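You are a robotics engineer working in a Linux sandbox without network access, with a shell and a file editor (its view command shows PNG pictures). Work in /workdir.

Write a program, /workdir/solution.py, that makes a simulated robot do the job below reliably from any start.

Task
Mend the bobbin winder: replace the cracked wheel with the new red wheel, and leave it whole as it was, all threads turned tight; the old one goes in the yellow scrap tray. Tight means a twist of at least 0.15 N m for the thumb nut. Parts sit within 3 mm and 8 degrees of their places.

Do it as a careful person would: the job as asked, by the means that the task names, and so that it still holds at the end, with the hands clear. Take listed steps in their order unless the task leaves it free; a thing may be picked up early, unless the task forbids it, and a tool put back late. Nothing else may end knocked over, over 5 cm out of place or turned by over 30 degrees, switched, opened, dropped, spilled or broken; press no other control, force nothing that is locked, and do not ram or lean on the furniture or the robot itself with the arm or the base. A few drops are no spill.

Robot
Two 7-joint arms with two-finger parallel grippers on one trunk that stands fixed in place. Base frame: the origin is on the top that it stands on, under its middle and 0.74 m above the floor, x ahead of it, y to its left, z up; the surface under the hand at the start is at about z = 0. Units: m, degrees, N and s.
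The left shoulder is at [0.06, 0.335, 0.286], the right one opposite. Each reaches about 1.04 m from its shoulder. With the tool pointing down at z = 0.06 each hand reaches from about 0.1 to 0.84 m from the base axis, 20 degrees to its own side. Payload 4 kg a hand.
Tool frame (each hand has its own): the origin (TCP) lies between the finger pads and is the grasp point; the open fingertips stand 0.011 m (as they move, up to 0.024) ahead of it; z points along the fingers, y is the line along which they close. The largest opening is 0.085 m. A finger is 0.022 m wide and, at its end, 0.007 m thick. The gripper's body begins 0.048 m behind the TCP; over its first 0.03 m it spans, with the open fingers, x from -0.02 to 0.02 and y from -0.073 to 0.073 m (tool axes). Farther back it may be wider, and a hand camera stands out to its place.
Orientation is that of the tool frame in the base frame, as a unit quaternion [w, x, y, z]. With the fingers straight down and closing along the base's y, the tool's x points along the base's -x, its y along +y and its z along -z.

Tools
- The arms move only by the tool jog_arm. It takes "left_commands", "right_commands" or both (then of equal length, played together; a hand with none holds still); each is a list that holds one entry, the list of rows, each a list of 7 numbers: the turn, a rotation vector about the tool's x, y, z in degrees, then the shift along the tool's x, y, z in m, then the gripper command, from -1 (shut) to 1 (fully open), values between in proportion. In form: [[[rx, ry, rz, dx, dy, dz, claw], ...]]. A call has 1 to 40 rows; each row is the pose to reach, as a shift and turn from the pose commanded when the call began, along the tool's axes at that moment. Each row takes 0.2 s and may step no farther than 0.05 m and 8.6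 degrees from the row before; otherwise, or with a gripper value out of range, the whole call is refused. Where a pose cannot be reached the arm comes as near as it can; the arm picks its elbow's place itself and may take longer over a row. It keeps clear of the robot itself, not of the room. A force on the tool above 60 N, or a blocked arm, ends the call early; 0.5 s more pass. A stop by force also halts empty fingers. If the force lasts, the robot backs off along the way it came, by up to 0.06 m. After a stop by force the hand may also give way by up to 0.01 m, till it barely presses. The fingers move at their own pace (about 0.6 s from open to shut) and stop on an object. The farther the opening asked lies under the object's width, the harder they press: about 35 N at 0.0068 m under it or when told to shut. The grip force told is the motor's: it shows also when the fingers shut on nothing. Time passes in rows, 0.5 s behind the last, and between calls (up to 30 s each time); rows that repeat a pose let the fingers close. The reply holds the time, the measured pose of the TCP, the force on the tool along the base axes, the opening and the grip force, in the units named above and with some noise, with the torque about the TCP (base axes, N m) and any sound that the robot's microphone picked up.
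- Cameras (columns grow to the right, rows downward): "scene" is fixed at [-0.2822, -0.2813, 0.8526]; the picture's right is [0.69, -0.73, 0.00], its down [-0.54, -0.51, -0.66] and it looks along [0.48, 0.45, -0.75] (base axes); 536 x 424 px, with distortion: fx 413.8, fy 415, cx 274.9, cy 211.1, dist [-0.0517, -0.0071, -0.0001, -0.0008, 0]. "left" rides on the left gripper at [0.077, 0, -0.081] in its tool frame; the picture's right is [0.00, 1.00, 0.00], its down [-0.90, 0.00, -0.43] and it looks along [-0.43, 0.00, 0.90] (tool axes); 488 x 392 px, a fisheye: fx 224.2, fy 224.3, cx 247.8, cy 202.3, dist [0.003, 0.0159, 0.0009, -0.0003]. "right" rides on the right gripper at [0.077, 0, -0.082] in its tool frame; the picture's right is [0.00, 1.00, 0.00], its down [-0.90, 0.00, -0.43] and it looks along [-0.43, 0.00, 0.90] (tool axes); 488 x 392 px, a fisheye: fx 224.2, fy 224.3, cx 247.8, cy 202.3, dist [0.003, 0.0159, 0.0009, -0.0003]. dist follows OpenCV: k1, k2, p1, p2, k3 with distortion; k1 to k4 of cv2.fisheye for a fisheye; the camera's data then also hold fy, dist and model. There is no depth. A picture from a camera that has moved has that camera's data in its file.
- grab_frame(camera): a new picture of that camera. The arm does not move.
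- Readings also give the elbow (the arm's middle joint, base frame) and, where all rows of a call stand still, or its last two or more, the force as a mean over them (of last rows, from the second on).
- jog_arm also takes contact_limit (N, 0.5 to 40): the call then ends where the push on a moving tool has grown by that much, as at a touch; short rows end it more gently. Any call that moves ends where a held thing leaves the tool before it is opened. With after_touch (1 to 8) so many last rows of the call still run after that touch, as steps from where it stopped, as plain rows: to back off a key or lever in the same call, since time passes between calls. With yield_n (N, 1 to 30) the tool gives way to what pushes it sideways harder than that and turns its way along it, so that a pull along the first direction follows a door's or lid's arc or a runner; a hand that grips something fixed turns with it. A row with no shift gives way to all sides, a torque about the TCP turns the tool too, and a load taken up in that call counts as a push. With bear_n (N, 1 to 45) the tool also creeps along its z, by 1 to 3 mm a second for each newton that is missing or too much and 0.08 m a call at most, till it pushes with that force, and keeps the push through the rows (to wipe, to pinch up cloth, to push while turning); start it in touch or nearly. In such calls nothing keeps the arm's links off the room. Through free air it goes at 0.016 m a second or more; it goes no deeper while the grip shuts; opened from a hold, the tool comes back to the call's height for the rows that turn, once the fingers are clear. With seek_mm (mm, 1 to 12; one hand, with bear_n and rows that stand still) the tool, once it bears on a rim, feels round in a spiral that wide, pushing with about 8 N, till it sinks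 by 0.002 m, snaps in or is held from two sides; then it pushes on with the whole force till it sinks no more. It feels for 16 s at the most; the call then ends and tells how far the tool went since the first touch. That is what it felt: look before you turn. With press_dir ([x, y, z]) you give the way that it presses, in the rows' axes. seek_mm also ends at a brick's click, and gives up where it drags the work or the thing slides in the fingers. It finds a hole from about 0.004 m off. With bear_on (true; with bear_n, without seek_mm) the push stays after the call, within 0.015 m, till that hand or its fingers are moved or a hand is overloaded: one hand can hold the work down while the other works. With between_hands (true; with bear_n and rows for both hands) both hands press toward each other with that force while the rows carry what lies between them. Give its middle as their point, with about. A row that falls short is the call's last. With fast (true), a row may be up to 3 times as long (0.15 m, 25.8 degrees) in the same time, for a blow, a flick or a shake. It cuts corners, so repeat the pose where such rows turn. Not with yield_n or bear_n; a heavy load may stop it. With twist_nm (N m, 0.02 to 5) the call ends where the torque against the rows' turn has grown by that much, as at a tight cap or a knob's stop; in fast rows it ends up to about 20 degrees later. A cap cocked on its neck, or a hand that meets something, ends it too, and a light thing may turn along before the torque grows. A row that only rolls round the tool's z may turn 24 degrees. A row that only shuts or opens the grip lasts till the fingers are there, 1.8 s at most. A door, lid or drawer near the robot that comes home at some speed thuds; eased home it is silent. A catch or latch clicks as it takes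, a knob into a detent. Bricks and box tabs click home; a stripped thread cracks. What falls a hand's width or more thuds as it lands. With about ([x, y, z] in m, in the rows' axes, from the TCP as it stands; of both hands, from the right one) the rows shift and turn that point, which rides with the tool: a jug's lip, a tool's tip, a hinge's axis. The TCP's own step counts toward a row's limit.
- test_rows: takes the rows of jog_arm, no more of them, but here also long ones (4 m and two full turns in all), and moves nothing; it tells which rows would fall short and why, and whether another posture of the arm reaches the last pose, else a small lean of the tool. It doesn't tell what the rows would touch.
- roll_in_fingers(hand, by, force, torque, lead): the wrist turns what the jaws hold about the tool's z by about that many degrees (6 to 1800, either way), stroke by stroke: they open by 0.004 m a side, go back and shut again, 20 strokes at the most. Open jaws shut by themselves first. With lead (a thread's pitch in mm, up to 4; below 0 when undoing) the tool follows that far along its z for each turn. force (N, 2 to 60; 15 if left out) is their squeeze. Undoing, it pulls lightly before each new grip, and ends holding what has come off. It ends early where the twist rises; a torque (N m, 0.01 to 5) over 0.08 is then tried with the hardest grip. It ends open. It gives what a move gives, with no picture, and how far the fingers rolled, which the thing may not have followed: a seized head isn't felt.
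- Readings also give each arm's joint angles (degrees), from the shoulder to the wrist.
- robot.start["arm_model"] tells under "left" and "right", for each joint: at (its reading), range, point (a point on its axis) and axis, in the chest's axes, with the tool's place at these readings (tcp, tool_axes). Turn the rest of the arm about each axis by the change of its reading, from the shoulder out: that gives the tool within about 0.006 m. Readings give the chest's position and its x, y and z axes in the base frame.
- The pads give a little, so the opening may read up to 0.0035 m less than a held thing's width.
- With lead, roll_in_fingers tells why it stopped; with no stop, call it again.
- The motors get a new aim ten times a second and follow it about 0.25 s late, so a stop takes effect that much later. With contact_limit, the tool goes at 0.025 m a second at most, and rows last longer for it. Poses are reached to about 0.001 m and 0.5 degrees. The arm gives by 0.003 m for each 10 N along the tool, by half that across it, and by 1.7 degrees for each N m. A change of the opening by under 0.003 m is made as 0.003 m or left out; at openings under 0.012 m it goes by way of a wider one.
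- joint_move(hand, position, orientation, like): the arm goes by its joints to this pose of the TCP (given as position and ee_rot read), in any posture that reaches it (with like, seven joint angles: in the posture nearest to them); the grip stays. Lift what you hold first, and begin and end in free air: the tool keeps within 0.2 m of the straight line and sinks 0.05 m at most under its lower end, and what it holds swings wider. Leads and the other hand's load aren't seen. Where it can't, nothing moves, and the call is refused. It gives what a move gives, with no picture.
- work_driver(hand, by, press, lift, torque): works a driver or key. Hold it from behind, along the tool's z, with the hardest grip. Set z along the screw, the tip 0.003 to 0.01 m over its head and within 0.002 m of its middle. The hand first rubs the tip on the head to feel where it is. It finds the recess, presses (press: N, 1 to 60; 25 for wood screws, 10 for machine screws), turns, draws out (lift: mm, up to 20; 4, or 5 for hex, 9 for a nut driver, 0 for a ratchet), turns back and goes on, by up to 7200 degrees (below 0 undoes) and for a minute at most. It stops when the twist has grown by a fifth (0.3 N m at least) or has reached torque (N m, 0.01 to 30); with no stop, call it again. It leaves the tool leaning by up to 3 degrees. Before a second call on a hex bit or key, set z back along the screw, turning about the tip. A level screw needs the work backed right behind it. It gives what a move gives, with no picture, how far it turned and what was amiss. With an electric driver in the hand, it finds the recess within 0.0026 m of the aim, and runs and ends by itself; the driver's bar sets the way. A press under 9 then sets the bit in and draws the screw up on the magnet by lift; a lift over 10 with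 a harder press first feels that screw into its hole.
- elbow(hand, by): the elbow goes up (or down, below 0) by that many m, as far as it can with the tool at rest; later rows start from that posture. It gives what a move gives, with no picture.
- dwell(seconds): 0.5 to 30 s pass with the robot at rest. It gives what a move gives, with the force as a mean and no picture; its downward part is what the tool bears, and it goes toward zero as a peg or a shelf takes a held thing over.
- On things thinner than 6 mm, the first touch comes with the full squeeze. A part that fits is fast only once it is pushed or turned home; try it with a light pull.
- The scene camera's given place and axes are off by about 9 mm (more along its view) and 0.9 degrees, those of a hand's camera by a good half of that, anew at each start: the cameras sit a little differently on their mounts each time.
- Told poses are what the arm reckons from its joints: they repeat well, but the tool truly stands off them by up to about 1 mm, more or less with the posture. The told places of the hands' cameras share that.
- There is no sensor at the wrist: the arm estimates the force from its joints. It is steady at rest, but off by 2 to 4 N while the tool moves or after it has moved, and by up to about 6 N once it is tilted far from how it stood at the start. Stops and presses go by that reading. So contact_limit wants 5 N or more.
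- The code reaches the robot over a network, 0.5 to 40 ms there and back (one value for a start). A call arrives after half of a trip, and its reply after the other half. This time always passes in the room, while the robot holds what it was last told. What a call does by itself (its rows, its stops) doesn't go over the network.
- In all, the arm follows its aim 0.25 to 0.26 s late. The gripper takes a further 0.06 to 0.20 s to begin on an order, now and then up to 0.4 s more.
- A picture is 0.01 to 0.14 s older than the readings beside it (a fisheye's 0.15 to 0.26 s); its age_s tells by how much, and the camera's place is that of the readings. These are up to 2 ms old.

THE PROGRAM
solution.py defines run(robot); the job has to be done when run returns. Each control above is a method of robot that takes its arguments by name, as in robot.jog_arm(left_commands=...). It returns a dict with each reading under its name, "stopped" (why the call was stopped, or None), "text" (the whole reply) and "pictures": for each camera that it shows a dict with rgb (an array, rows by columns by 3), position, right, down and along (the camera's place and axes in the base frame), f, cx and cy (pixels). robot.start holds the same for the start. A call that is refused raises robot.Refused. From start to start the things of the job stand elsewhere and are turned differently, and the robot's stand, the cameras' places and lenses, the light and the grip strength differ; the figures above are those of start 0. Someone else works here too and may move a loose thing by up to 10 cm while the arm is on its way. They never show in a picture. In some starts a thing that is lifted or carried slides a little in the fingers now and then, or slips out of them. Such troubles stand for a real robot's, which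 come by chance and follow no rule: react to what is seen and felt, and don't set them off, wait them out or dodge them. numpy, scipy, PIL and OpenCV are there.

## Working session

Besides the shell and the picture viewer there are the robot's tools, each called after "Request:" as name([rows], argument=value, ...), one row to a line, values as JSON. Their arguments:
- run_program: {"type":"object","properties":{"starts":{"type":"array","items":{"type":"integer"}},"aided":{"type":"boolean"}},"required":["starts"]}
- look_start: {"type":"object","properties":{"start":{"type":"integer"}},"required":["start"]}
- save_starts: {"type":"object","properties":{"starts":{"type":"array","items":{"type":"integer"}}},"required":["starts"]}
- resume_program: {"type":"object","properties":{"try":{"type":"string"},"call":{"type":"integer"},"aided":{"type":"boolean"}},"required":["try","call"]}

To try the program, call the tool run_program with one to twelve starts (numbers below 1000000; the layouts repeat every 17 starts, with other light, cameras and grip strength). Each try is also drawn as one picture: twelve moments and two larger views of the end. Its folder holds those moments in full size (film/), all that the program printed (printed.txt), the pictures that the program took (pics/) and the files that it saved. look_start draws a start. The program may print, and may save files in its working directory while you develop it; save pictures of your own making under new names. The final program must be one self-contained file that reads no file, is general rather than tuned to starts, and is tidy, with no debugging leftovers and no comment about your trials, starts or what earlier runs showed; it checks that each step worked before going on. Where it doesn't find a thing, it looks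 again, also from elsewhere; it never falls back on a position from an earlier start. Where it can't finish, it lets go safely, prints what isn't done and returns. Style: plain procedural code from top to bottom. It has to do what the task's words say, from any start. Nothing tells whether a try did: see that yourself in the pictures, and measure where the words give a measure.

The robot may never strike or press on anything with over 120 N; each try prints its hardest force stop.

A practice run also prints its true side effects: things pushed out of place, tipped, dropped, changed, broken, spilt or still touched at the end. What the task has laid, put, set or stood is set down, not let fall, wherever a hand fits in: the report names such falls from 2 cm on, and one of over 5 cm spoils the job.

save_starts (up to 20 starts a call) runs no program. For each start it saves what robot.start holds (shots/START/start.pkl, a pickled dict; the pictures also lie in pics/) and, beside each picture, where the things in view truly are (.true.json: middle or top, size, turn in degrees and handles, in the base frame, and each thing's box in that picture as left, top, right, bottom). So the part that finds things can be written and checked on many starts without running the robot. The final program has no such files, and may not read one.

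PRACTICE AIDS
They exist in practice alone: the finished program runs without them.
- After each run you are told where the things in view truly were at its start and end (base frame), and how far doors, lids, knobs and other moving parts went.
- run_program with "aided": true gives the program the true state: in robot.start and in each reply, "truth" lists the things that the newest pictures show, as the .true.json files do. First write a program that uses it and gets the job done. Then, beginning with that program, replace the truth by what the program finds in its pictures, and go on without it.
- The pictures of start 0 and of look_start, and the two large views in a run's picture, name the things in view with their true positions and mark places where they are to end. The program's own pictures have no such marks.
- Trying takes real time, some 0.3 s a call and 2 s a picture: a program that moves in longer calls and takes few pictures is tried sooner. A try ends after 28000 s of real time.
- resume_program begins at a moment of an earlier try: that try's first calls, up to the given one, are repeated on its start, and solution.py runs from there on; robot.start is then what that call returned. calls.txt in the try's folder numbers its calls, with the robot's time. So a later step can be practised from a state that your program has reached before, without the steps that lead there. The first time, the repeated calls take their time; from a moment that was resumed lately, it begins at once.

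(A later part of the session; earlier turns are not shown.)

```bash
cd /workdir && cat src/s3_motion.py
```

```text
# ---------------------------------------------------------------- the parts

def part(shape, seen, width, height, seat=None, engages=0.0, length=0.0, grip=0, turns=0, metal=False,
         tipped=()):
    """A part's template and the score at which it counts as seen; its width in the jaws and its
    height; its seat (along the winder, height) and how far it slides onto its pin there; the yaw
    of its grip against the winder's; and how far round its yaw has to be looked for."""
    half = width / 2
    rim = oblong(length / 2, half, 0, 9, 2) if length else circle(half, 0, 8)
    around = oblong(length / 2 + 0.01, half + 0.012, 0, 9, 1) if length else circle(1.3 * half + 0.008, 0)
    face = [(circle(0.6 * half, height, 8), GREY, 0.3)] if metal else []
    return SimpleNamespace(
        shape=shape, seen=seen, on_table=with_colours(shape, [(around, WOOD, 0.3), *face]),
        seen_on_table=seen + (0.58 if metal else 0.38), rim=rim[:, :3], width=width, height=height,
        seat=seat, engages=engages, length=length, grip=grip, turns=turns, tipped=tipped)


PARTS = {
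    "bobbin": part(BOBBIN, 0.3, 0.020, 0.012, (0.043, 0.044), 0.013, metal=True, tipped=TIPPED["bobbin"]),
    "crank": part(CRANK, 0.6, 0.040, 0.032, (-0.029, 0.044), 0.010, grip=90, turns=180, tipped=TIPPED["crank"]),
    "first nut": part(NUT, 0.3, 0.026, 0.015, (-0.090, 0.043), 0.009, metal=True, tipped=TIPPED["nut"]),
    "second nut": part(NUT, 0.3, 0.026, 0.015, (0.090, 0.043), 0.009, metal=True, tipped=TIPPED["nut"]),
    "cover": part(COVER, 0.45, 0.044, 0.009, (0.0, 0.034), 0.023, length=0.208, turns=180),
    "cracked wheel": part(OLD_WHEEL, 0.45, 0.034, 0.012, (0.016, 0.014), 0.012, tipped=TIPPED["old wheel"]),
    "red wheel": part(NEW_WHEEL, 0.6, 0.034, 0.012, (0.016, 0.014), 0.012, tipped=TIPPED["new wheel"])}
THINGS = {**PARTS, "tray": part(TRAY, 0.55, 0.09, 0.025, length=0.11, turns=90)}
NUTS = ("first nut", "second nut")
TRAY_FLOOR = 0.004
THREAD_PITCH = 0.001
THREAD_LENGTH = 0.006


class Setback(Exception):
    """A step has gone wrong and may be tried again."""


class Stuck(Exception):
    """The job cannot go on."""


# ---------------------------------------------------------------- room to move

SHOULDERS = {"left": np.array([0.06, 0.333, 0.286]), "right": np.array([0.06, -0.333, 0.286])}
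UPPER_ARM, FOREARM, WRIST_TO_TCP = 0.42, 0.314, 0.31
CAMERA_AT = np.array([0.077, 0, -0.081])
WIDE_OPEN = 0.085
HIGH = 0.37
BENCH_HALVES = (0.59, 0.455)
MAP_CORNER, MAP_CELL, MAP_SIZE = np.array([-0.2, -0.7]), 0.004, (225, 350)


def block(place, x, y, half_x, half_y, rounding, top):
    """An upright box with rounded corners that stands on the table."""
    return [*placed(place, [[x, y, 0]])[0, :2], place[3], half_x, half_y, rounding, place[2] + top]


def blocks_of(name, place):
    if name == "winder":
        pins = [(-0.09, 0.008, 0.034), (0.09, 0.008, 0.034), (-0.09, 0.003, 0.052), (0.09, 0.003, 0.052),
                (-0.029, 0.028, 0.026), (-0.029, 0.005, 0.054), (0.016, 0.003, 0.026),
                (0.043, 0.009, 0.026), (0.043, 0.003, 0.057)]
        return [block(place, 0, 0, 0.11, 0.035, 0, 0.012), block(place, 0, 0, 0.127, 0.008, 0, 0.006),
                *[block(place, u, 0, 0, 0, radius, top) for u, radius, top in pins]]
    if name == "tray":
        return [block(place, 0, 0, 0.055, 0.045, 0, TRAY_FLOOR),
                *[block(place, s * 0.0535, 0, 0.0015, 0.045, 0, 0.025) for s in (-1, 1)],
                *[block(place, 0, s * 0.0435, 0.055, 0.0015, 0, 0.025) for s in (-1, 1)]]
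    if name == "leaflet":
        return [block(place, 0, (0.2 + front) / 2, 0.215, (0.2 - front) / 2, 0, min(0.27, 1.73 * front + 0.03))
                for front in np.arange(0, 0.15, 0.02)]
    thing = PARTS[name]
    if thing.length:
        return [block(place, 0, 0, thing.length / 2, thing.width / 2, 0, thing.height)]
    return [block(place, 0, 0, 0, 0, thing.width / 2, thing.height)]


def obstacles(job, skip=()):
    """The robot's own columns and all that is known on the table. The hands keep high until the
    winder is found, and from then on to the stretch of bench round it, as walls may lie beyond."""
    mast = [[0, 0, 0, 0, 0, 0.05, 0.1], [-0.02, -0.005, 0, 0.06, 0, 0.03, 0.9]]
    blocks = mast + [[*shoulder[:2], 0, 0, 0, 0.055, 0.7] for shoulder in SHOULDERS.values()]
    if "winder" not in job.places:
        return np.array([*blocks, [0, 0, 0, 2, 2, 0, 0.29]])
    for side in (-1, 1):
        blocks += [block(job.places["winder"], side * (BENCH_HALVES[0] + 1), 0, 1, 1, 0, 1),
                   block(job.places["winder"], 0, side * (BENCH_HALVES[1] + 1), 1, 1, 0, 1)]
    return np.array(blocks + [row for name, place in job.places.items() if name not in skip
                              for row in blocks_of(name, place)])


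def beside(points, blocks):
    """Level distance of each point from each block; below zero inside."""
    points, blocks = np.float32(points), np.float32(blocks)
    x, y = points[..., None, 0] - blocks[:, 0], points[..., None, 1] - blocks[:, 1]
    c, s = heading(blocks[:, 2]).T
    u, v = abs(c * x + s * y) - blocks[:, 3], abs(c * y - s * x) - blocks[:, 4]
    return outside_corner(u, v) - blocks[:, 5]


def outside_corner(u, v):
    """Signed distance from the quarter plane where u and v are below zero."""
    return np.sqrt(np.maximum(u, 0) ** 2 + np.maximum(v, 0) ** 2) + np.minimum(np.maximum(u, v), 0)


def surface_under(points, blocks, within=0.0):
    return np.max((beside(points, blocks) < within) * blocks[:, 6], axis=-1)


def bare_room(job, points):
    """How far each point is from anything that did not look like bare table at first."""
    cells = np.clip(np.round((points[..., :2] - MAP_CORNER) / MAP_CELL).astype(int), 0, np.array(MAP_SIZE) - 1)
    return job.bare[cells[..., 0], cells[..., 1]]


def tool_axes(poses):
    (cy, sy), (cp, sp) = np.moveaxis(heading(poses[..., 3]), -1, 0), np.moveaxis(heading(poses[..., 4]), -1, 0)
    x, z = np.stack([cp * cy, cp * sy, sp], -1), np.stack([sp * cy, sp * sy, -cp], -1)
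    return np.stack([x, np.cross(z, x), z], -1)


def tips_ahead(opening):
    return np.interp(opening, [0.026, 0.044, 0.06, WIDE_OPEN], [0.0242, 0.0224, 0.0195, 0.0112])


def hand_balls(arm, opening):
    """The hand and its load as balls (x, y, z, radius) in the tool frame."""
    half, tip = opening / 2, tips_ahead(opening)
    finger = [(0.007, half + 0.004, tip - 0.004, 0.004), (-0.007, half + 0.004, tip - 0.004, 0.004),
              (0, half + 0.005, tip - 0.02, 0.011), (0, half + 0.012, tip - 0.045, 0.018),
              (0, 0.046, -0.065, 0.028)]
    balls = [(x, s * y, z, radius) for x, y, z, radius in finger for s in (-1, 1)]
    balls += [(0.08, 0, -0.09, 0.028)] + [(0, 0, z, 0.047) for z in (-0.11, -0.17, -0.24, -0.31)]
    if arm.load:
        rim = placed([0.0, 0, -arm.load.droop, arm.load.turn], PARTS[arm.load.name].rim) * [1, -1, -1]
        balls += [(*point, 0) for point in rim + arm.load.offset]
    return np.array(balls)


def gaps(poses, balls, blocks):
    """How far the hand is from each block at each of the poses."""
    balls, blocks, rows = np.float32(balls), np.float32(blocks), []
    for batch in batches(np.float32(poses), 100):
        points = batch[:, None, :3] + balls[:, :3] @ tool_axes(batch).transpose(0, 2, 1)
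        rows.append((outside_corner(beside(points, blocks), points[..., 2:] - blocks[:, 6]) - balls[:, 3:]).min(axis=1))
    return np.vstack(rows)


def clearance(poses, balls, blocks):
    return gaps(poses, balls, blocks).min(axis=1)


def wrists(arm, poses):
    return poses[..., :3] - WRIST_TO_TCP * tool_axes(poses)[..., 2] - arm.shoulder


def wrist_turn(arm, poses):
    """The hand's yaw against the line from its shoulder: about the angle of the last joint."""
    return wrap(poses[..., 3] - bearing(wrists(arm, poses)))


def unwound(arm, poses):
    """The poses with yaws between which the wrist can turn without passing its stop."""
    poses = np.array(poses)
    poses[:, 3] = bearing(wrists(arm, poses)) + wrist_turn(arm, poses)
    return poses


def in_reach(arm, poses):
    """Whether the arm can take the poses without leaning its upper arm backward."""
    wrist = wrists(arm, poses)
    span = np.linalg.norm(wrist, axis=-1)
    bend = np.arccos(np.clip((UPPER_ARM ** 2 + span ** 2 - FOREARM ** 2) / (2 * UPPER_ARM * span), -1, 1))
    rise = np.degrees(np.arcsin(wrist[..., 2] / span) + bend)
    return (span > 0.25) & (span < 0.722) & (rise < 88) & (abs(wrist_turn(arm, poses)) < 160)


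# ---------------------------------------------------------------- moving a hand

def make_arm(robot, name):
    arm = SimpleNamespace(robot=robot, name=name, shoulder=SHOULDERS[name], opening=WIDE_OPEN,
                          load=None, mount=np.zeros(6), calibrated=False)
    take_reading(arm, robot.start, 1)
    return arm


def take_reading(arm, reply, trust):
    """Note the measured pose, and draw the reckoned commanded pose that much toward it."""
    w, x, y, z = reply[arm.name + "_ee_rot"]
    arm.position, arm.rotation = np.array(reply[arm.name + "_position"]), Rotation.from_quat([x, y, z, w])
    arm.width = reply[arm.name + "_gripper_width"]
    if trust == 1:
        arm.aim = arm.position, arm.rotation
    elif trust:
        shift, turn = arm.position - arm.aim[0], (arm.rotation * arm.aim[1].inv()).as_rotvec()
        trust = 1 if np.linalg.norm(shift) > 0.0018 or np.linalg.norm(turn) > 0.02 else trust
        arm.aim = arm.aim[0] + trust * shift, Rotation.from_rotvec(trust * turn) * arm.aim[1]


def pose_of(position, rotation):
    axes = rotation.as_matrix()
    return np.array([*position, bearing(axes[:, 1]) + 90, np.degrees(np.arcsin(axes[2, 0]))])


def measured(arm):
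    return pose_of(arm.position, arm.rotation)


def raised(pose, by):
    return pose + np.array([0, 0, by, 0, 0])


def at_height(pose, z):
    return np.array([pose[0], pose[1], z, pose[3], pose[4]])


def path(arm, corners, step=0.03, turn=8.0):
    """The poses of rows that run through the corners."""
    corners, poses = unwound(arm, corners), []
    for start, end in zip(corners, corners[1:]):
        change = end - start
        count = np.ceil(max(np.linalg.norm(change[:3]) / step, np.linalg.norm(change[3:]) / turn, 1e-6))
        poses += [start + change * (i + 1) / count for i in range(int(count))]
    return np.array(poses)


def rows_for(arm, poses, opening):
    position, rotation = arm.aim
    turns = (rotation.inv() * Rotation.from_matrix(tool_axes(poses))).as_rotvec(degrees=True)
    shifts = rotation.inv().apply(poses[:, :3] - position)
    return np.column_stack([turns, shifts, np.full(len(poses), 2 * opening / WIDE_OPEN - 1)]).tolist()


def jog(arm, rows, trust, **options):
    reply = arm.robot.jog_arm(**{arm.name + "_commands": [rows]}, **options)
    position, rotation = arm.aim
    arm.aim = position + rotation.apply(rows[-1][3:6]), rotation * Rotation.from_rotvec(rows[-1][:3], degrees=True)
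    cut_short = reply["stopped"] or "out of reach" in reply["text"] or "bear_n" in options
    take_reading(arm, reply, 1 if cut_short else trust)
    return reply["stopped"]


def still_rows(arm, count):
    return [[0.0] * 6 + [2 * arm.opening / WIDE_OPEN - 1]] * count


def follow(job, arm, poses, opening=None, free=True, **options):
    """Set the grip, then run through the poses. Tells why the arm stopped early, if it did."""
    lead, stopped = 0, None
    if opening is not None and opening != arm.opening:
        arm.opening, lead = opening, 1
    while (len(poses) or lead) and not stopped:
        batch, poses = poses[:40 - lead], poses[40 - lead:]
        rows = still_rows(arm, lead) + (rows_for(arm, batch, arm.opening) if len(batch) else [])
        stopped, lead = jog(arm, rows, 0.4 if free else 0, **options), 0
        check_load(job, arm)
    return stopped


def astray(job, name, what):
    """Note that a thing may now lie anywhere near its last place, and give the setback for it."""
    job.threaded.pop(name, None)
    job.seated.discard(name)
    job.lost.add(name)
    return Setback(f"the {name} {what}")


def check_load(job, arm):
    if arm.load and arm.width < PARTS[arm.load.name].width - 0.006:
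        name, place = arm.load.name, load_place(arm)
        place[2] = min(place[2], surface_under(place, obstacles(job)))
        job.places[name], arm.load = place, None
        raise astray(job, name, "slipped out of the fingers")


def load_place(arm):
    return np.array([*(arm.position + arm.rotation.apply(arm.load.offset)), measured(arm)[3] + arm.load.turn])


def grip(job, arm, opening):
    follow(job, arm, [], opening, free=False)


def move(job, arm, corners, opening=None, step=0.03):
    """Go through the corners in free air, with a short rest at each."""
    poses = path(arm, [pose_of(*arm.aim), *np.repeat(corners, 2, axis=0)], step)
    if follow(job, arm, poses, opening) or np.linalg.norm(arm.position - corners[-1][:3]) > 0.008:
        raise Setback(f"the {arm.name} hand did not get where it was sent")


def feel(job, arm, corner, end, limit, slow=0.0015):
    """Go to the corner and, slowly, on to the end, but stop at a touch. Tells if it touched."""
    poses = np.vstack([path(arm, [pose_of(*arm.aim), corner], 0.005), path(arm, [corner, end], slow)])
    return bool(follow(job, arm, poses, free=False, contact_limit=limit))


def rise(job, arm):
    """Go straight up until the hand and its load are over the winder's height."""
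    here = pose_of(*arm.aim)
    if here[2] < 0.115:
        follow(job, arm, path(arm, [here, at_height(here, 0.12)], 0.01))


# ---------------------------------------------------------------- finding the way

def scatter(job, ends, count):
    """Random poses about the way between two poses."""
    shares = np.clip(job.chance.uniform(-0.3, 1.3, (count, 4)), 0, 1)[:, [0, 0, 1, 2, 3]]
    spread = job.chance.choice([0, 0.3, 1], (count, 3))[:, [0, 0, 1, 2, 2]] * [0.11, 0.11, 0.12, 70, 0]
    strays = spread * job.chance.normal(size=(count, 5))
    strays[:, 2] = abs(strays[:, 2])
    return ends[0] + shares * (ends[1] - ends[0]) + strays


def find_route(job, arm, goal, opening, count):
    """The corners of the cheapest clear way to the goal by so many random poses, or None.

    A way costs more where room is scarce and where a load is carried high or off the bare table.
    """
    balls, blocks = hand_balls(arm, opening), obstacles(job)
    ends = unwound(arm, [pose_of(*arm.aim), goal])
    least = np.minimum(0.005, gaps(ends, balls, blocks).min(axis=0) - 0.002)
    vias = unwound(arm, scatter(job, ends, count))
    nodes = np.vstack([ends, vias[in_reach(arm, vias) & (clearance(vias, balls, blocks) > 0.005)]])
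    scaled = nodes * [1, 1, 1, 0.0016, 0.005]
    lengths = cdist(scaled, scaled)
    linked = np.argsort(np.argsort(lengths, axis=1), axis=1) < 12
    linked[:2] = True
    starts, stops = np.nonzero(np.triu(linked | linked.T, 1))
    counts = (lengths[starts, stops] / 0.012).astype(int) + 1
    legs = np.repeat(np.arange(len(counts)), counts)
    shares = np.concatenate([(np.arange(n) + 0.5) / n for n in counts])
    poses = nodes[starts[legs]] + shares[:, None] * (nodes[stops] - nodes[starts])[legs]
    rooms = gaps(poses, balls, blocks)
    room = rooms.min(axis=1)
    tolls = 1 + 3 * ramp(room, 0.03, 0.012) + 30 * ramp(room, 0.012, 0.004) + 300 * ~in_reach(arm, poses)
    if arm.load:
        open_table = np.minimum(beside(poses, blocks).min(axis=1), bare_room(job, poses))
        tolls += poses[:, 2] / 0.04 + 6 * ramp(open_table, 0.04, 0.01)
    tolls[np.any(rooms < least, axis=1)] = np.inf
    costs = np.full(lengths.shape, np.inf)
    costs[starts, stops] = (lengths[starts, stops] + 1e-6) * np.bincount(legs, tolls) / counts + 0.08
    total, onward = dijkstra(costs, directed=False, indices=1, return_predecessors=True)
    if total[0] > 25:
        return None
    route = [onward[0]]
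    while route[-1] != 1:
        route.append(onward[route[-1]])
    return nodes[route]


def robot_agrees(arm, corners):
    poses = path(arm, [pose_of(*arm.aim), *corners], 0.2, 45)
    reply = arm.robot.test_rows(**{arm.name + "_commands": [rows_for(arm, poses, arm.opening)]})
    return "every row is in reach" in reply["text"]


def travel(job, arm, goal, opening=WIDE_OPEN, lift=0.0):
    """Go to `lift` over the goal, if there is a way there and on down. Tells whether there was."""
    for count in (150, 450):
        corners = find_route(job, arm, raised(goal, lift), arm.width if arm.load else opening, count)
        if corners is not None and robot_agrees(arm, [*corners, goal]):
            move(job, arm, corners, *((None, 0.022) if arm.load else (opening, 0.035)))
            return True
    return False


def ranked(job, arm, poses, costs, opening, lift, skip=(), least=0.0):
    """Those of the poses that have room and are in reach, the best first. After setbacks the
    order is shuffled a little, so that another try takes another way."""
    costs = costs + (wrist_turn(arm, poses) / 130) ** 2 + abs(poses[:, 4]) / 15
    usable = np.flatnonzero(in_reach(arm, poses) & in_reach(arm, raised(poses, lift)))
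    usable = usable[np.argsort(costs[usable])[:6000]]
    poses, costs = poses[usable], costs[usable]
    balls, blocks = hand_balls(arm, opening), obstacles(job, skip)
    room, body_room = clearance(poses, balls, blocks), clearance(poses, balls[balls[:, 3] > 0.015], blocks)
    costs += 2 * ramp(room, 0.004, -0.002) - 60 * np.minimum(room, 0.012) - 40 * np.minimum(body_room, 0.03)
    costs += 0.3 * max(0, job.setbacks - 1) * job.chance.random(len(costs))
    return poses[room >= least][np.argsort(costs[room >= least])]


def approach(job, arm, poses, costs, opening, lift, skip=(), least=0.0):
    """Go to `lift` over the best of the poses that there is a way to. Gives that pose, or None."""
    poses = ranked(job, arm, poses, costs, opening, lift, skip, least)
    for _ in range(12):
        if not len(poses):
            break
        best = poses[0]
        if travel(job, arm, best, opening, lift):
            return best
        poses = poses[(np.hypot(*(poses[:, :2] - best[:2]).T) > 0.03) | (poses[:, 4] != best[4])
                      | (abs(wrap(poses[:, 3] - best[3])) > 20)]
    return None


def go_home(job, arm):
    if not travel(job, arm, arm.home):
        raise Setback(f"there is no clear way back for the {arm.name} hand")


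def use(job, arm):
    """Only one hand at a time is over the table."""
    if job.active is not arm:
        go_home(job, job.active)
        job.active = arm
```

```bash
cd /workdir && sed -n 1,400p src/s4_job.py
```

```text
# ---------------------------------------------------------------- getting to know the table

OUTLOOKS = [(0.27, 0.15), (0.38, 0.03), (0.2, 0.08)]
ALL_YAWS = np.arange(0, 360, 15)


def look(arm):
    return make_view(arm.robot.grab_frame(camera=arm.name)["pictures"][arm.name], arm.mount)


def look_round(job, arm, outlook):
    """Three pictures from high over the table, across from the arm's shoulder."""
    side = -np.sign(arm.shoulder[1])
    spot = np.array([outlook[0], side * outlook[1]])
    views = []
    for turn in (80, 0, -80):
        travel(job, arm, np.array([*spot, HIGH, bearing(spot - arm.shoulder[:2]) + side * turn, 0]))
        views.append(look(arm))
    return views


def look_at(job, arm, place, way):
    """A picture of a place from close by and a little to one side, as far as the arm gets there."""
    ticks = np.arange(-0.28, 0.29, 0.04)
    poses = grid(place[0] + ticks, place[1] + ticks, [0.13, 0.16, 0.19], ALL_YAWS[::2], [-25, 0, 25])
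    axes = tool_axes(poses)
    cameras = poses[:, :3] + axes @ CAMERA_AT
    x, y, z = np.einsum("ij,ijk->ki", [*place[:2], 0] - cameras, axes)
    misplaced = np.linalg.norm(cameras - [*(place[:2] + 0.08 * heading(way)), 0.23], axis=1)
    costs = 30 * misplaced + 10 * np.arctan2(x, z) ** 2 + 3 * np.arctan2(y, z) ** 2
    approach(job, arm, poses, costs, WIDE_OPEN, 0, least=0.015)
    return look(arm)


def survey(job):
    """Find the winder and the leaflet that stands near it."""
    for outlook in OUTLOOKS:
        views = look_round(job, job.worker, outlook)
        winder, score = locate(views, WINDER, (0.3, 0, 0, 0), (0.3, 0.6, 0, 180), 0.018)
        if score > 1.33:
            leaflet, score = locate(views, LEAFLET, winder, (0.4, 0.4, 0, 90), 0.03)
            job.places["winder"] = winder
            if score > 0.6:
                job.places["leaflet"] = leaflet
            return views
    raise Stuck("the winder was not found")


def seat_of(winder, name):
    along, z = PARTS[name].seat
    return np.array([*placed(winder, [[along, 0, z]])[0], winder[3]])


def fit_mount(views, winder):
    """The hand camera's error and the winder's place that best explain where its parts show."""
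    fit = np.array([0, 0, 0, 0, 0, 0, winder[0], winder[1], np.radians(winder[3])])
    winder_of = lambda fit: np.array([fit[6], fit[7], 0, np.degrees(fit[8])])

    def misfit(fit):
        misses = []
        for view, name, ray in sightings:
            position, axes = remounted(*view.told, fit[:6])
            seat, ray = seat_of(winder_of(fit), name), axes @ ray
            drop = seat[2] + 0.012 - position[2]
            misses.append((position + ray * drop / ray[2])[:2] - seat[:2])
        return np.concatenate([*misses, fit[:6] * [0.02, 0.02, 0.01, 0.01, 0.01, 0.01]])

    for reach in (0.004, 0.004, 0.002):
        sightings = []
        for view in views:
            view.position, view.axes = remounted(*view.told, fit[:6])
            seen = winder_of(fit)
            if not fit[:6].any():
                seen = locate([view], WINDER, seen, (0.03, 0.03, 0.03, 5), 0.006)[0]
            for name in ("bobbin", "crank", *NUTS):
                place, score = locate([view], PARTS[name].shape, seat_of(seen, name), (reach, reach, 0, 0), 0.002)
                if score > PARTS[name].seen:
                    sightings.append((view, name, (place[:3] + [0, 0, 0.012] - view.position) @ view.axes))
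        result = least_squares(misfit, fit, loss="cauchy", f_scale=0.0005)
        fit = result.x
    if np.sum(np.hypot(*result.fun[:-6].reshape(-1, 2).T) < 0.0008) < 8:
        raise Setback("the winder's parts were not seen well enough")
    return fit[:6], winder_of(fit)


def calibrate(job):
    """Look at the winder from close by, with the wrist turned every way."""
    arm, winder = job.worker, job.places["winder"]
    lengthwise = winder[3] + 180 * (abs(wrist_turn(arm, np.array([*winder, 0]))) > 90)
    side = np.sign(wrist_turn(arm, measured(arm))) or 1
    views = []
    for along, turn in ((-0.05, 90 * side), (0.05, 90 * side), (0, 0), (0.02, -90 * side)):
        changes = np.arange(-60, 61, 15)
        poses = np.array([[*placed(winder, [[along, 0, 0.125]])[0], lengthwise + turn + change, 0]
                          for change in changes])
        if approach(job, arm, poses, abs(changes) / 15, WIDE_OPEN, 0, least=0.005) is not None:
            views.append(look(arm))
    if len(views) < 3:
        raise Setback("the hand could not get over the winder")
    either_way = [locate(views, WINDER, winder + [0, 0, 0, flip], (0.024, 0.024, 0.018, 5), 0.008) for flip in (0, 180)]
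    arm.mount, job.places["winder"] = fit_mount(views, best_of(either_way)[0])
    arm.calibrated = True


def map_bare_table(views):
    """For each cell of the table's plane, how far it is to the nearest that is not bare wood."""
    cells = grid(range(MAP_SIZE[0]), range(MAP_SIZE[1])) * MAP_CELL + MAP_CORNER
    cells = np.pad(cells, ((0, 0), (0, 1))).reshape(*MAP_SIZE, 3)
    wood = [cv2.medianBlur(sample(view, view.colours[WOOD], cells), 3) > 0.5 for view in views]
    return MAP_CELL * cv2.distanceTransform(np.uint8(np.any(wood, axis=0)), cv2.DIST_L2, 5)


# ---------------------------------------------------------------- keeping track of loose things

def search_table(job, views, name, around, reach):
    """The best sighting of a thing on the table near a place, and by how much it counts as seen."""
    thing, blocks = THINGS[name], obstacles(job, [name])
    place, score = locate(views, thing.on_table, (*around[:2], 0, 0), (reach, reach, 0, thing.turns),
                          thing.width / 5, lambda places: surface_under(places, blocks) == 0)
    return place, score - thing.seen_on_table


def search_heaps(job, views, name, around, reach, shape, anywhere=False):
    """The best sighting of a shape that lies on or against another thing, or maybe on the table."""
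    thing, blocks = THINGS[name], obstacles(job, [name, "leaflet"])
    blocks = blocks[(blocks[:, 6] < 0.1) & (beside(around, blocks) < 1.5 * reach + shape.radius)]
    blocks = np.vstack([blocks, [9, 9, 0, 0, 0, 0, 0]])

    def supported(places):
        points = placed(places, np.vstack([0.5 * thing.rim, thing.rim]))
        lowest = surface_under(points[:, :len(thing.rim)], blocks).min(axis=1)
        highest = surface_under(points, blocks, 0.011).max(axis=1)
        return (anywhere | (highest > 0)) & (places[:, 2] > lowest - 0.004) & (places[:, 2] < highest + 0.004)

    turns = thing.turns if shape is thing.shape else 180
    place, score = locate(views, shape, (*around[:2], 0.03, 0), (reach, reach, 0.03, turns), thing.width / 5, supported)
    place[2] = max(0, place[2])
    return place, score


def search_all(job, views, name, around):
    """The best sighting of a thing however it lies: its place, its margin and its tilt."""
    thing = THINGS[name]
    place, margin = search_table(job, views, name, around, 0.13)
    sightings = [(place, margin, 0)]
    if name in PARTS:
        place, score = search_heaps(job, views, name, around, 0.13, thing.shape)
        sightings.append((place, score - thing.seen - 0.08, 0))
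    for shape in thing.tipped:
        place, score = search_heaps(job, views, name, around, 0.13, shape, shape.tilt >= 90)
        sightings.append((place, score - 0.7, shape.tilt))
    return best_of(sightings)


def hunt(job, name):
    """Look for a thing from all round its last place, then from high over the whole table."""
    if not job.active.load:
        use(job, job.worker)
    arm, last = job.active, job.places[name]
    best = last, -1.0, 0
    for outlook in (None, None, *OUTLOOKS):
        around = search_table(job, look_round(job, arm, outlook), name, last, 0.45)[0] if outlook else last
        views = [look_at(job, arm, around, way) for way in job.chance.uniform(0, 120) + np.array([0, 120, 240])]
        best = best_of([best, search_all(job, views, name, around)])
        if best[1] > 0:
            break
    if best[1] < -0.15:
        raise Stuck(f"the {name} was not found")
    job.places[name], _, job.tilts[name] = best


def find(job, arm, name):
    """Look for a thing from over its last place, to make sure that it is still there."""
    last = job.places[name]
    place, margin = search_table(job, [look(arm)], name, last, 0.03)
    turned = wrap(2 * (place[3] - last[3])) / 2 if name == "cover" else 0
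    if margin <= 0 or abs(turned) > 8 or apart(place, last) > (0.01 if arm.calibrated and name in PARTS else 0.018):
        raise astray(job, name, "is not where it was")
    if arm.calibrated:
        job.places[name] = np.array([*place[:3], last[3] + turned]) if THINGS[name].length else place


def sight(view, name, place, reach):
    """The best sighting of a part very near a place and at its height, and its margin."""
    thing = PARTS[name]
    turn = thing.turns and np.degrees(reach / thing.shape.radius)
    place, score = locate([view], thing.shape, place, (reach, reach, 0, turn), 0.002)
    return place, score - thing.seen


def check_hold(arm):
    """Measure in a picture where the load sits between the fingers."""
    view, load, thing = look(arm), arm.load, PARTS[arm.load.name]
    upright = arm.rotation.as_matrix() * [1, -1, -1]
    view.position, view.axes = (view.position - arm.position) @ upright, upright.T @ view.axes
    guess = np.array([*(load.offset * [1, -1, -1]), load.turn])
    turn = 2 if thing.length else thing.turns and 15
    place, score = locate([view], thing.shape, guess, (0.009, 0.0005, 0, turn), 0.001)
    lower, lower_score = locate([view], thing.shape, guess - [0, 0, 0.003, 0], (0.009, 0.0005, 0.003, turn), 0.0015)
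    if lower_score > score + 0.06:
        place, score = lower, lower_score
    if score > 0.6 * thing.seen:
        load.offset, load.turn = place[:3] * [1, -1, -1], place[3]


# ---------------------------------------------------------------- picking up and setting down

ALL_PITCHES = (0, -8, 8, -16, 16, -24, 24, -32, 32)
PITCH_RANGE = (-32, 62)
TIP_GAP = 0.0025
PIN_GAP, CARRY_LIFT, SEAT_LIFT, LOOK_LIFT = 0.013, 0.03, 0.05, 0.064


def grip_poses(place, width, yaws, pitches, shifts=(0,)):
    """Poses with the fingertips just over the underside of a part, shifted off its middle."""
    poses = grid([place[0]], [place[1]], [place[2] + TIP_GAP], yaws, pitches, shifts)
    poses, shifts, lean = poses[:, :5], poses[:, 5], np.sin(np.radians(poses[:, 4]))
    poses[:, :2] += (shifts + 0.008 * lean)[:, None] * heading(poses[:, 3])
    poses[:, 2] += 0.009 * abs(lean)
    poses[:, :3] -= tips_ahead(width) * tool_axes(poses)[..., 2]
    return poses


def carrying(load, places, yaws, pitches):
    """Poses that bring a load to each of the places."""
    poses = np.array([[*place[:3], yaw, pitch] for place in places for yaw in yaws for pitch in pitches])
    poses[:, :3] -= tool_axes(poses) @ load.offset
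    return poses


def righting_pitch(poses, place, tilt):
    """The pitch to which a hand has to swing so that a tipped part falls flat out of its fingers."""
    return poses[..., 4] + max(0, tilt - 30) * np.cos(np.radians(poses[..., 3] - place[3]))


def approach_grip(job, arm, name, pitches, opening):
    """Go over the best grip on a part. Gives its pose, or None."""
    thing, place, tilt = PARTS[name], job.places[name], job.tilts.get(name, 0)
    yaws, shares = place[3] - (0 if tilt else job.turns[name]) + ALL_YAWS, np.array([0, -0.2, 0.2, -0.4, 0.4])
    if name in job.seated:
        pitches, shares = [0], shares[:1]
    if tilt or thing.length or (name in job.seated and name not in NUTS):
        yaws = yaws[0] + np.array([0, 180])
    poses = grip_poses(place, thing.width, yaws, ALL_PITCHES if tilt else pitches, shares * thing.shape.radius)
    costs = 2 * np.resize(abs(shares), len(poses))
    if tilt:
        swing = righting_pitch(poses, place, tilt)
        costs += abs(swing) / 30 + abs(swing - np.clip(swing, *PITCH_RANGE)) / 8
    elif thing.turns and name not in job.seated:
        costs += abs(wrap(poses[:, 3] - yaws[0])) / 15
    return approach(job, arm, poses, costs, opening, SEAT_LIFT if name in job.seated else LOOK_LIFT, [name], -0.002)


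def close_on(job, arm, name, pose, opening):
    """Feel down round a part and grip it."""
    move(job, arm, [raised(pose, 0.025)])
    for _ in range(2):
        if arm.position[2] > pose[2] + 0.003:
            feel(job, arm, at_height(pose, min(arm.position[2], pose[2] + 0.003)), pose, 8)
    if pose[2] + 0.003 < arm.position[2] < pose[2] + 0.006:
        move(job, arm, [raised(measured(arm), 0.001)])
    if arm.position[2] < pose[2] + 0.007:
        grip(job, arm, 0)
    if arm.opening or abs(arm.width - PARTS[name].width) > 0.004:
        grip(job, arm, opening)
        if name in job.threaded:
            raise Setback(f"the fingers did not close on the {name}")
        raise astray(job, name, "was not between the fingers")


def pick(job, arm, name, pitches):
    """Take a part up, unscrewing it if need be. Tells False if this hand cannot get at it."""
    use(job, arm)
    thing, planned = PARTS[name], job.places[name]
    opening = thing.width + (0.012 if name in job.threaded else 0.016 if arm.calibrated else 0.02)
    pose = approach_grip(job, arm, name, pitches, opening)
    if pose is None:
        return False
    if name not in job.seated | job.lost:
        find(job, arm, name)
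    place = job.places[name]
    pose[:2] += place[:2] - planned[:2]
    pose[3] += place[3] - planned[3] if thing.length else 0
    close_on(job, arm, name, pose, opening)
    if name in job.threaded:
        unscrew(job, arm, name, pose)
    else:
        hold(job, arm, name, place, pose[4])
        pull_free(job, arm, place, opening)
    lift = CARRY_LIFT + arm.load.droop
    if name in job.seated:
        job.seated.remove(name)
        job.turns[name], lift = arm.load.turn, thing.engages + PIN_GAP
    move(job, arm, [at_height(pose_of(*arm.aim), pose[2] + lift)], step=0.012)
    return True


def hold(job, arm, name, place, pitch):
    """Note that the hand now has the part that was at the place, centred by the jaws. A part that
    lay tipped, or on or against another, sits askew: it has to be set down and taken afresh."""
    thing, tilt = PARTS[name], job.tilts.pop(name, 0)
    del job.places[name]
    turn = wrap(place[3] - measured(arm)[3])
    heaped = place[2] > 0.002 or beside(placed(place, thing.rim), obstacles(job)).min() < 0.002
    askew = name in job.lost and (heaped or tilt > 0)
    point, droop = place[:3], 0.005 + askew * (0.005 + thing.length / 10)
    if tilt:
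        point, droop = point + [0, 0, thing.width / 2 * np.sin(np.radians(tilt))], thing.width / 2 + 0.01
        pitch = np.clip(righting_pitch(measured(arm), place, tilt), *PITCH_RANGE)
    arm.load = SimpleNamespace(
        name=name, offset=arm.rotation.inv().apply(point - arm.position) * [1, 0, 1], pitch=pitch,
        turn=180 * round(turn / 180) if thing.length else turn, askew=askew, droop=droop)
    job.lost.discard(name)


def pull_free(job, arm, place, opening):
    """Ease a part off its pin, if it may be on one."""
    name, here = arm.load.name, measured(arm)
    if name in job.seated or arm.load.askew:
        if feel(job, arm, here, raised(here, PARTS[name].engages + 0.003), 16, 0.003):
            feel(job, arm, here, here, 8)
            let_go(job, arm, opening, place)
            raise Setback(f"the {name} did not come off") if name in job.seated else astray(job, name, "is caught")


def let_go(job, arm, opening, place):
    job.places[arm.load.name], arm.load = place, None
    grip(job, arm, opening)


def take(job, name, ways):
    """Pick a part up in the first of the ways (arm, pitches) that can. Tells whether one could."""
    if name in job.lost:
        hunt(job, name)
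    return any(pick(job, arm, name, pitches) for arm, pitches in ways)


def set_down(job, arm, pose, floor, play):
    """Lower the load at the pose until it rests on something, and let go of it."""
    name, leeway = arm.load.name, arm.load.droop + 0.004
    for _ in range(3):
        touched = feel(job, arm, at_height(pose, min(arm.position[2], pose[2] + leeway)), raised(pose, -0.008), 6)
        if arm.position[2] < pose[2] + leeway:
            break
    place = load_place(arm)
    if not touched or arm.position[2] > pose[2] + leeway:
        job.taken += blocks_of(name, place)
        raise Setback(f"there was no footing for the {name}")
    place[2] = floor
    let_go(job, arm, PARTS[name].width + play, place)
    move(job, arm, [raised(pose, SEAT_LIFT)], step=0.015)


def lean_needed(arm, places, pitches):
    """The least of the pitches with which a hand can grip at each place, with reach to spare."""
    outward, pitches = bearing(places[:, :2] - arm.shoulder[:2]), np.array(pitches)[:, None]
    poses = np.zeros((2, len(pitches), len(places), 5))
    poses[..., :2] = places[:, :2] + np.array([-0.01, 0.01])[:, None, None, None] * heading(outward)
    poses[..., 2], poses[..., 3], poses[..., 4] = 0.026, outward, pitches
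    reached = (in_reach(arm, poses) & in_reach(arm, raised(poses, LOOK_LIFT))).all(axis=0)
    return np.where(reached, abs(pitches), np.inf).min(axis=0)


def parking_poses(job, arm, load, taker):
    """Poses that set a load on bare table in the taker's reach, and their costs. The working hand
    wants it near its seat, and the helping hand near the tray."""
    thing, winder = PARTS[load.name], job.places["winder"]
    ticks = np.arange(-0.36, 0.361, 0.015)
    places = grid(winder[0] + ticks, winder[1] + ticks, [0], winder[3] + ALL_YAWS)
    leans = lean_needed(taker, places, [0] if taker is job.worker else ALL_PITCHES[:7])
    usable = np.isfinite(leans) & (bare_room(job, places) > thing.width / 2 + 0.015)
    places, leans, rims = places[usable], leans[usable], placed(places[usable], thing.rim)
    kept = [row for name, rows in job.reserved.items() if name != load.name for row in rows]
    blocks = np.vstack([obstacles(job), *job.taken, *kept])
    room = np.minimum(bare_room(job, rims), beside(rims, blocks).min(axis=-1)).min(axis=-1)
    poses = np.column_stack([places - [0, 0, 0, load.turn], np.full(len(places), load.pitch)])
    poses[:, :3] -= tool_axes(poses) @ load.offset
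    near = job.seats[load.name] if taker is job.worker else job.places["tray"]
    costs = (8 * np.hypot(*(places[:, :2] - near[:2]).T) - 60 * np.minimum(room, 0.032) + leans / 30
             + 20 * np.maximum(0, 0.03 - places[:, 0]) + abs(wrist_turn(arm, poses) - wrist_turn(arm, measured(arm))) / 300)
    return poses[room > 0.015], costs[room > 0.015]


def reserve(job, name, taker):
    """Keep the best spot for a part free of the parts that come off before it."""
    load = SimpleNamespace(name=name, offset=np.array([0, 0, 0.025]), turn=0, pitch=0)
    poses, costs = parking_poses(job, job.worker, load, taker)
    for pose in ranked(job, job.worker, poses, costs, PARTS[name].width + 0.016, LOOK_LIFT, least=0.008)[:1]:
        job.reserved[name] = blocks_of(name, np.array([*pose[:2], 0, pose[3]]))


def park(job, arm, taker):
    load = arm.load
    poses, costs = parking_poses(job, arm, load, taker)
    pose = approach(job, arm, poses, costs, PARTS[load.name].width + 0.016, CARRY_LIFT + load.droop, least=0.008)
    if pose is None:
        raise Setback(f"there is no room to set the {load.name} down")
    set_down(job, arm, pose, 0, 0.014)
    job.reserved.pop(load.name, None)
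    if load.askew:
```

```bash
cd /workdir && sed -n 400,760p src/s4_job.py
```

```text
    if load.askew:
        job.lost.add(load.name)


def fetch(job, name):
    """Get a part level into the working hand, by way of a handier spot if it lies awkwardly."""
    for _ in range(7):
        arm = job.active
        if arm.load and arm is job.worker and not arm.load.pitch and not arm.load.askew:
            return
        if arm.load:
            park(job, arm, job.worker)
        elif not take(job, name, [(job.worker, [0]), (job.worker, ALL_PITCHES), (job.helper, ALL_PITCHES)]):
            break
    raise Setback(f"the {name} could not be brought within reach")


# ---------------------------------------------------------------- the thumb nuts

STROKE = 150
THREAD_TURN = 360 * THREAD_LENGTH / THREAD_PITCH


def stroke_middle(job, arm, pose):
    """The yaw about which the hand can swing a whole stroke at a nut."""
    balls, blocks = hand_balls(arm, 0.038), obstacles(job)
    outward = pose[3] - wrist_turn(arm, pose)
    sweeps = [grid(*pose[:3, None], outward + offset + np.linspace(-0.5, 0.5, 11) * (STROKE + 10), [0])
              for offset in (0, -20, 20, -40, 40, -60, 60)]
    sweeps.sort(key=lambda sweep: -min(0.025, clearance(sweep, balls[balls[:, 3] > 0.02], blocks).min()))
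    for sweep in sweeps:
        if robot_agrees(arm, [sweep[0], sweep[-1]]):
            return sweep[5, 3]
    raise Setback("there is no room to turn a thumb nut")


def nut_pose(job, name, yaw, unscrewed):
    """The grip on a nut that is so many degrees up its thread."""
    lift = THREAD_PITCH * np.clip(unscrewed, 0, THREAD_TURN) / 360
    return raised(grip_poses(job.seats[name], PARTS[name].width, [yaw], [0])[0], lift)


def regrip(job, arm, pose):
    """Open round a nut and swing to the pose."""
    here = pose_of(*arm.aim)
    centred = np.array([*pose[:3], here[3], 0])
    poses = np.vstack([path(arm, [here, centred], 0.003), path(arm, [centred, pose], turn=16)])
    if follow(job, arm, poses, 0.036):
        raise Setback("the hand was blocked at a thumb nut")


def stroke(job, arm, name, middle, way, unscrewed, **options):
    """Turn a nut by one stroke, up (way 1) or down (-1). Tells how far, and if it was stopped."""
    start = nut_pose(job, name, middle - way * STROKE / 2, unscrewed)
    end = nut_pose(job, name, middle + way * STROKE / 2, unscrewed + way * STROKE)
    regrip(job, arm, start)
    stopped = follow(job, arm, np.vstack([start, path(arm, [start, end], turn=16)]), 0, free=False, **options)
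    if abs(arm.width - PARTS[name].width) > 0.004:
        raise astray(job, name, "is not on its stud")
    return abs(wrap(measured(arm)[3] - start[3])), stopped


def lifts_off(job, arm):
    """Pull lightly at the nut in the fingers."""
    here = measured(arm)
    feel(job, arm, here, raised(here, 0.011), 7)
    return arm.position[2] > here[2] + 0.005


def unscrew(job, arm, name, pose):
    """Undo a nut until it comes off its stud."""
    middle = stroke_middle(job, arm, pose)
    limit = job.threaded[name] + 2 * THREAD_TURN
    while job.threaded[name] < limit:
        job.threaded[name] += stroke(job, arm, name, middle, 1, job.threaded[name])[0]
        if job.threaded[name] > THREAD_TURN + STROKE / 2:
            resting = arm.position[2]
            if lifts_off(job, arm):
                hold(job, arm, name, job.seats[name] + [0, 0, THREAD_LENGTH + arm.position[2] - resting, 0], 0)
                del job.threaded[name]
                return
    raise Stuck(f"the {name} does not come off")


def start_thread(job, arm, name):
    """Stand the nut in the hand on its stud and turn it until the thread holds it."""
    on_tip = job.seats[name] + [0, 0, THREAD_LENGTH, 0]
    pose = approach(job, arm, carrying(arm.load, [on_tip], ALL_YAWS, [0]), 0, PARTS[name].width, 0.003 + PIN_GAP)
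    if pose is None:
        raise Setback(f"the {name}'s stud is out of reach")
    middle = stroke_middle(job, arm, pose)
    yaws = middle + np.linspace(0.5, -0.5, 20) * STROKE
    for attempt in range(3):
        move(job, arm, [raised(carrying(arm.load, [on_tip], yaws[:1], [0])[0], 0.003 + PIN_GAP)])
        check_hold(arm)
        pose = carrying(arm.load, [on_tip], yaws[:1], [0])[0]
        move(job, arm, [raised(pose, 0.011)], step=0.015)
        feel(job, arm, raised(pose, 0.006), raised(pose, -0.005), 5, 0.001)
        if attempt or arm.position[2] > pose[2] + 0.0012:
            seek(job, arm, 5)
        follow(job, arm, carrying(arm.load, [load_place(arm)], yaws[1:], [0]), free=False, bear_n=4)
        if not lifts_off(job, arm):
            let_go(job, arm, 0.036, job.seats[name])
            job.threaded[name] = THREAD_TURN - STROKE
            job.seated.add(name)
            return
    park(job, arm, arm)
    raise Setback(f"the {name} did not take the thread")


def twist_reaches(job, arm, name, middle, torque):
    regrip(job, arm, nut_pose(job, name, middle + STROKE / 4, 0))
    reply = arm.robot.roll_in_fingers(hand=arm.name, by=60, force=25, torque=torque, lead=1000 * THREAD_PITCH)
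    take_reading(arm, reply, 1)
    arm.opening = arm.width
    return "torque asked" in (reply["stopped"] or "")


def tighten(job, arm, name, middle):
    """If a nut has come down on the cover, draw it up hard. Tells whether it then is tight."""
    if not twist_reaches(job, arm, name, middle, 0.18):
        return False
    twist_reaches(job, arm, name, middle, 0.32)
    return twist_reaches(job, arm, name, middle, 0.19)


def screw_down(job, arm, name):
    """Run a nut down its thread and tighten it."""
    if np.linalg.norm(arm.position - nut_pose(job, name, 0, job.threaded[name])[:3]) > 0.012:
        pose = approach_grip(job, arm, name, [0], 0.038)
        if pose is None:
            raise Setback(f"the {name} is out of reach")
        feel(job, arm, raised(pose, 0.008), raised(pose, 0.006), 8)
    middle = stroke_middle(job, arm, measured(arm))
    while job.threaded[name] > -THREAD_TURN / 2:
        turned, stopped = stroke(job, arm, name, middle, -1, job.threaded[name], twist_nm=0.2)
        job.threaded[name] -= turned
        nearly_down = job.threaded[name] < (2 * STROKE if stopped else -2 * STROKE)
        if nearly_down and tighten(job, arm, name, middle):
            job.threaded[name] = 0
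            move(job, arm, [raised(measured(arm), SEAT_LIFT)], step=0.015)
            return
    raise Stuck(f"the {name} does not get tight")


# ---------------------------------------------------------------- the steps of the job

def seek(job, arm, force):
    """Let the part in the hand feel round for its pin."""
    jog(arm, still_rows(arm, 2), 1, bear_n=force, seek_mm=3)
    check_load(job, arm)


def push_home(job, arm, pose, engages):
    """Lower a part onto its pin. Tells how far it stays over its seat."""
    move(job, arm, [raised(pose, engages + 0.006)], step=0.015)
    here = pose
    for attempt in range(3):
        start = at_height(here, min(arm.position[2], pose[2] + engages + 0.003))
        feel(job, arm, start, at_height(here, pose[2] - 0.004), 6, 0.002)
        if arm.position[2] > pose[2] + 0.002 and attempt < 2:
            before = arm.position[2]
            seek(job, arm, 7)
            if attempt and arm.position[2] > before - 0.001:
                break
        if arm.position[2] < pose[2] + 0.002:
            break
        here = measured(arm)
    return arm.position[2] - pose[2]


def put_on(job, arm, name):
    """Slide the part in the hand onto its pin and make sure that it sits."""
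    thing, seat, lift = PARTS[name], job.seats[name], PARTS[name].engages + PIN_GAP
    if thing.turns:
        changes = np.array([0] if thing.length else [0, -60, 60, -120, 120, 180])
        yaws, costs = seat[3] - arm.load.turn + changes, abs(changes) / 10
    else:
        yaws, costs = seat[3] + np.array([0, 180]), 0
    pose = approach(job, arm, carrying(arm.load, [seat], yaws, [0]), costs, thing.width, lift, least=-0.005)
    if pose is None:
        park(job, arm, arm)
        raise Setback(f"the seat of the {name} is out of reach")
    facing = pose[3] + arm.load.turn
    for twist in (0, 20, -20) if name == "crank" else (0, 0, 0):
        check_hold(arm)
        yaw = facing - arm.load.turn if thing.turns else pose[3]
        pose = carrying(arm.load, [seat], [yaw + twist], [0])[0]
        short = push_home(job, arm, pose, thing.engages)
        if short < min(0.006, thing.engages - 0.005):
            break
        feel(job, arm, measured(arm), at_height(measured(arm), pose[2] + thing.engages + 0.004), 16, 0.003)
        move(job, arm, [raised(pose, lift)], step=0.015)
    else:
        park(job, arm, arm)
        raise Setback(f"the {name} did not go onto its pin")
    if twist:
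        follow(job, arm, carrying(arm.load, [load_place(arm)], yaw + twist * np.linspace(0.8, 0, 5), [0]), free=False)
    let_go(job, arm, thing.width + 0.014, np.array([*seat[:3], facing]))
    move(job, arm, [raised(pose, SEAT_LIFT)], step=0.015)
    place, margin = sight(look(arm), name, job.places[name], 0.006)
    off = apart(place, seat)
    if (margin > 0.1 and off > 0.0035) if short < 0.002 else (margin < 0 or off > 0.0015):
        raise astray(job, name, "does not sit right")
    job.seated.add(name)


def in_tray(job, name):
    return beside(job.places[name], blocks_of("tray", job.places["tray"])[:1])[0] < -0.01


def put_in_tray(job, arm):
    """Set the wheel in the hand down in the tray. Tells False if this hand cannot reach it."""
    load, planned = arm.load, job.places["tray"]
    places = placed(planned, grid([0, -0.012, 0.012, -0.022, 0.022], [0, -0.012, 0.012], [TRAY_FLOOR]))
    poses = carrying(load, places, ALL_YAWS, load.pitch + np.array([0, -7, 7, -14, 14, -21, 21]))
    poses[:, 2] += 0.017 * abs(np.sin(np.radians(poses[:, 4] - load.pitch)))
    room = clearance(poses, hand_balls(arm, 0.044), blocks_of("tray", planned)[1:])
    poses, room = poses[room > 0.004], room[room > 0.004]
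    costs = abs(poses[:, 4] - load.pitch) / 10 - 200 * np.minimum(room, 0.014)
    pose = approach(job, arm, poses, costs, 0.044, 0.045, ["tray"], 0.008)
    if pose is None:
        return False
    find(job, arm, "tray")
    pose[:2] += job.places["tray"][:2] - planned[:2]
    set_down(job, arm, pose, TRAY_FLOOR, 0.009)
    find(job, arm, "tray")
    if not in_tray(job, load.name):
        raise astray(job, load.name, "is not in the tray")
    return True


def take_off(job, name):
    fetch(job, name)
    park(job, job.worker, job.worker)


def scrap(job, name):
    """Bring a part to the tray; where one hand cannot, it sets the part down for the other."""
    for _ in range(6):
        arms = [job.worker, job.helper] if job.active is job.worker else [job.helper, job.worker]
        if "tray" in job.lost:
            hunt(job, "tray")
            job.lost.discard("tray")
        if not job.active.load and not take(job, name, [(arm, ALL_PITCHES) for arm in arms]):
            if in_tray(job, name):
                return
            break
        if job.active.load.askew:
            park(job, job.active, job.active)
            continue
        if put_in_tray(job, job.active):
            return
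        taker = job.helper if job.active is job.worker else job.worker
        park(job, job.active, taker)
        job.taken += blocks_of(name, job.places[name])
        use(job, taker)
    raise Setback(f"neither hand can bring the {name} to the tray")


def put_back(job, name):
    if name not in job.threaded:
        fetch(job, name)
        (start_thread if name in NUTS else put_on)(job, job.worker, name)
    if name in NUTS:
        screw_down(job, job.worker, name)


def get_ready(job):
    """Clear the idle hand away, learn where everything is, and keep room for what needs it."""
    move(job, job.helper, [at_height(measured(job.helper), job.helper.home[2]), job.helper.home])
    move(job, job.worker, [at_height(measured(job.worker), HIGH)])
    surveyor, views = job.worker, survey(job)
    spans = [apart(seat_of(job.places["winder"], name), surveyor.shoulder) for name in NUTS]
    if min(spans) < 0.25 or max(spans) > 0.71:
        job.worker, job.helper = job.helper, job.worker
        use(job, job.worker)
    calibrate(job)
    winder = job.places["winder"]
    job.seats = {name: seat_of(winder, name) for name in PARTS}
    job.seated = set(PARTS) - {"red wheel"}
    job.places.update({name: job.seats[name] for name in job.seated})
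    for view in views:
        view.position, view.axes = remounted(*view.told, surveyor.mount)
    if "leaflet" in job.places:
        job.places["leaflet"] = locate(views, LEAFLET, job.places["leaflet"], (0.03, 0.03, 0, 4), 0.008)[0]
        job.taken = [block(job.places["leaflet"], 0, 0.3, 0.215, 0.2, 0, 0)]
    job.bare = map_bare_table(views)
    for name in ("tray", "red wheel"):
        job.places[name], margin = search_table(job, views, name, winder, 0.45)
        if margin <= 0:
            hunt(job, name)
    if np.isinf(lean_needed(job.worker, job.places["tray"][None], [0, 16, -16])[0]):
        reserve(job, "cracked wheel", job.helper)
    reserve(job, "cover", job.worker)


STEPS = [
    ("find the winder, the red wheel and the tray", get_ready, ()),
    *[(f"take off the {name}", take_off, (name,)) for name in ("bobbin", "crank", *NUTS, "cover")],
    ("put the cracked wheel in the tray", scrap, ("cracked wheel",)),
    *[(f"fit the {name}", put_back, (name,)) for name in ("red wheel", "cover", *NUTS, "crank", "bobbin")]]


def free_hand(job, arm):
    """After a setback, open fingers that have shut on nothing and lift the hand off the work."""
    if not arm.load and not arm.opening:
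        grip(job, arm, min(WIDE_OPEN, arm.width + 0.012))
    rise(job, arm)


def persist(job, step, arguments):
    for job.setbacks in range(10):
        try:
            if job.setbacks:
                free_hand(job, job.active)
            return step(job, *arguments)
        except Setback as setback:
            trouble = setback
    raise Stuck(str(trouble))


def clear_hands(job):
    """Set down whatever is still held and take the hand away from the work."""
    arm = job.active
    for action in (lambda: free_hand(job, arm),
                   lambda: arm.load and park(job, arm, job.worker),
                   lambda: go_home(job, arm)):
        try:
            action()
        except (Setback, arm.robot.Refused) as trouble:
            print(f"While clearing the hands: {trouble}")


def run(robot):
    worker, helper = sorted((make_arm(robot, name) for name in SHOULDERS), key=lambda arm: abs(arm.position[1]))
    outward = np.sign(helper.shoulder[1])
    helper.home = np.array([0.315, 0.585 * outward, 0.4, 45 * outward, 0])
    worker.home = np.array([*worker.position[:2], HIGH, bearing(worker.position - worker.shoulder), 0])
    job = SimpleNamespace(
        worker=worker, helper=helper, active=worker, places={}, seats={}, seated=set(), lost=set(), tilts={},
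        turns={name: thing.grip for name, thing in PARTS.items()}, threaded={name: 0 for name in NUTS},
        taken=[], reserved={}, bare=None, setbacks=0, chance=np.random.default_rng(0))
    for index, (_, step, arguments) in enumerate(STEPS):
        try:
            persist(job, step, arguments)
        except (Stuck, robot.Refused) as trouble:
            clear_hands(job)
            print(f"Stopped because {trouble}. Not done: " + "; ".join(what for what, _, _ in STEPS[index:]) + ".")
            return
    clear_hands(job)
    print("The winder is mended and the cracked wheel is in the tray.")
```

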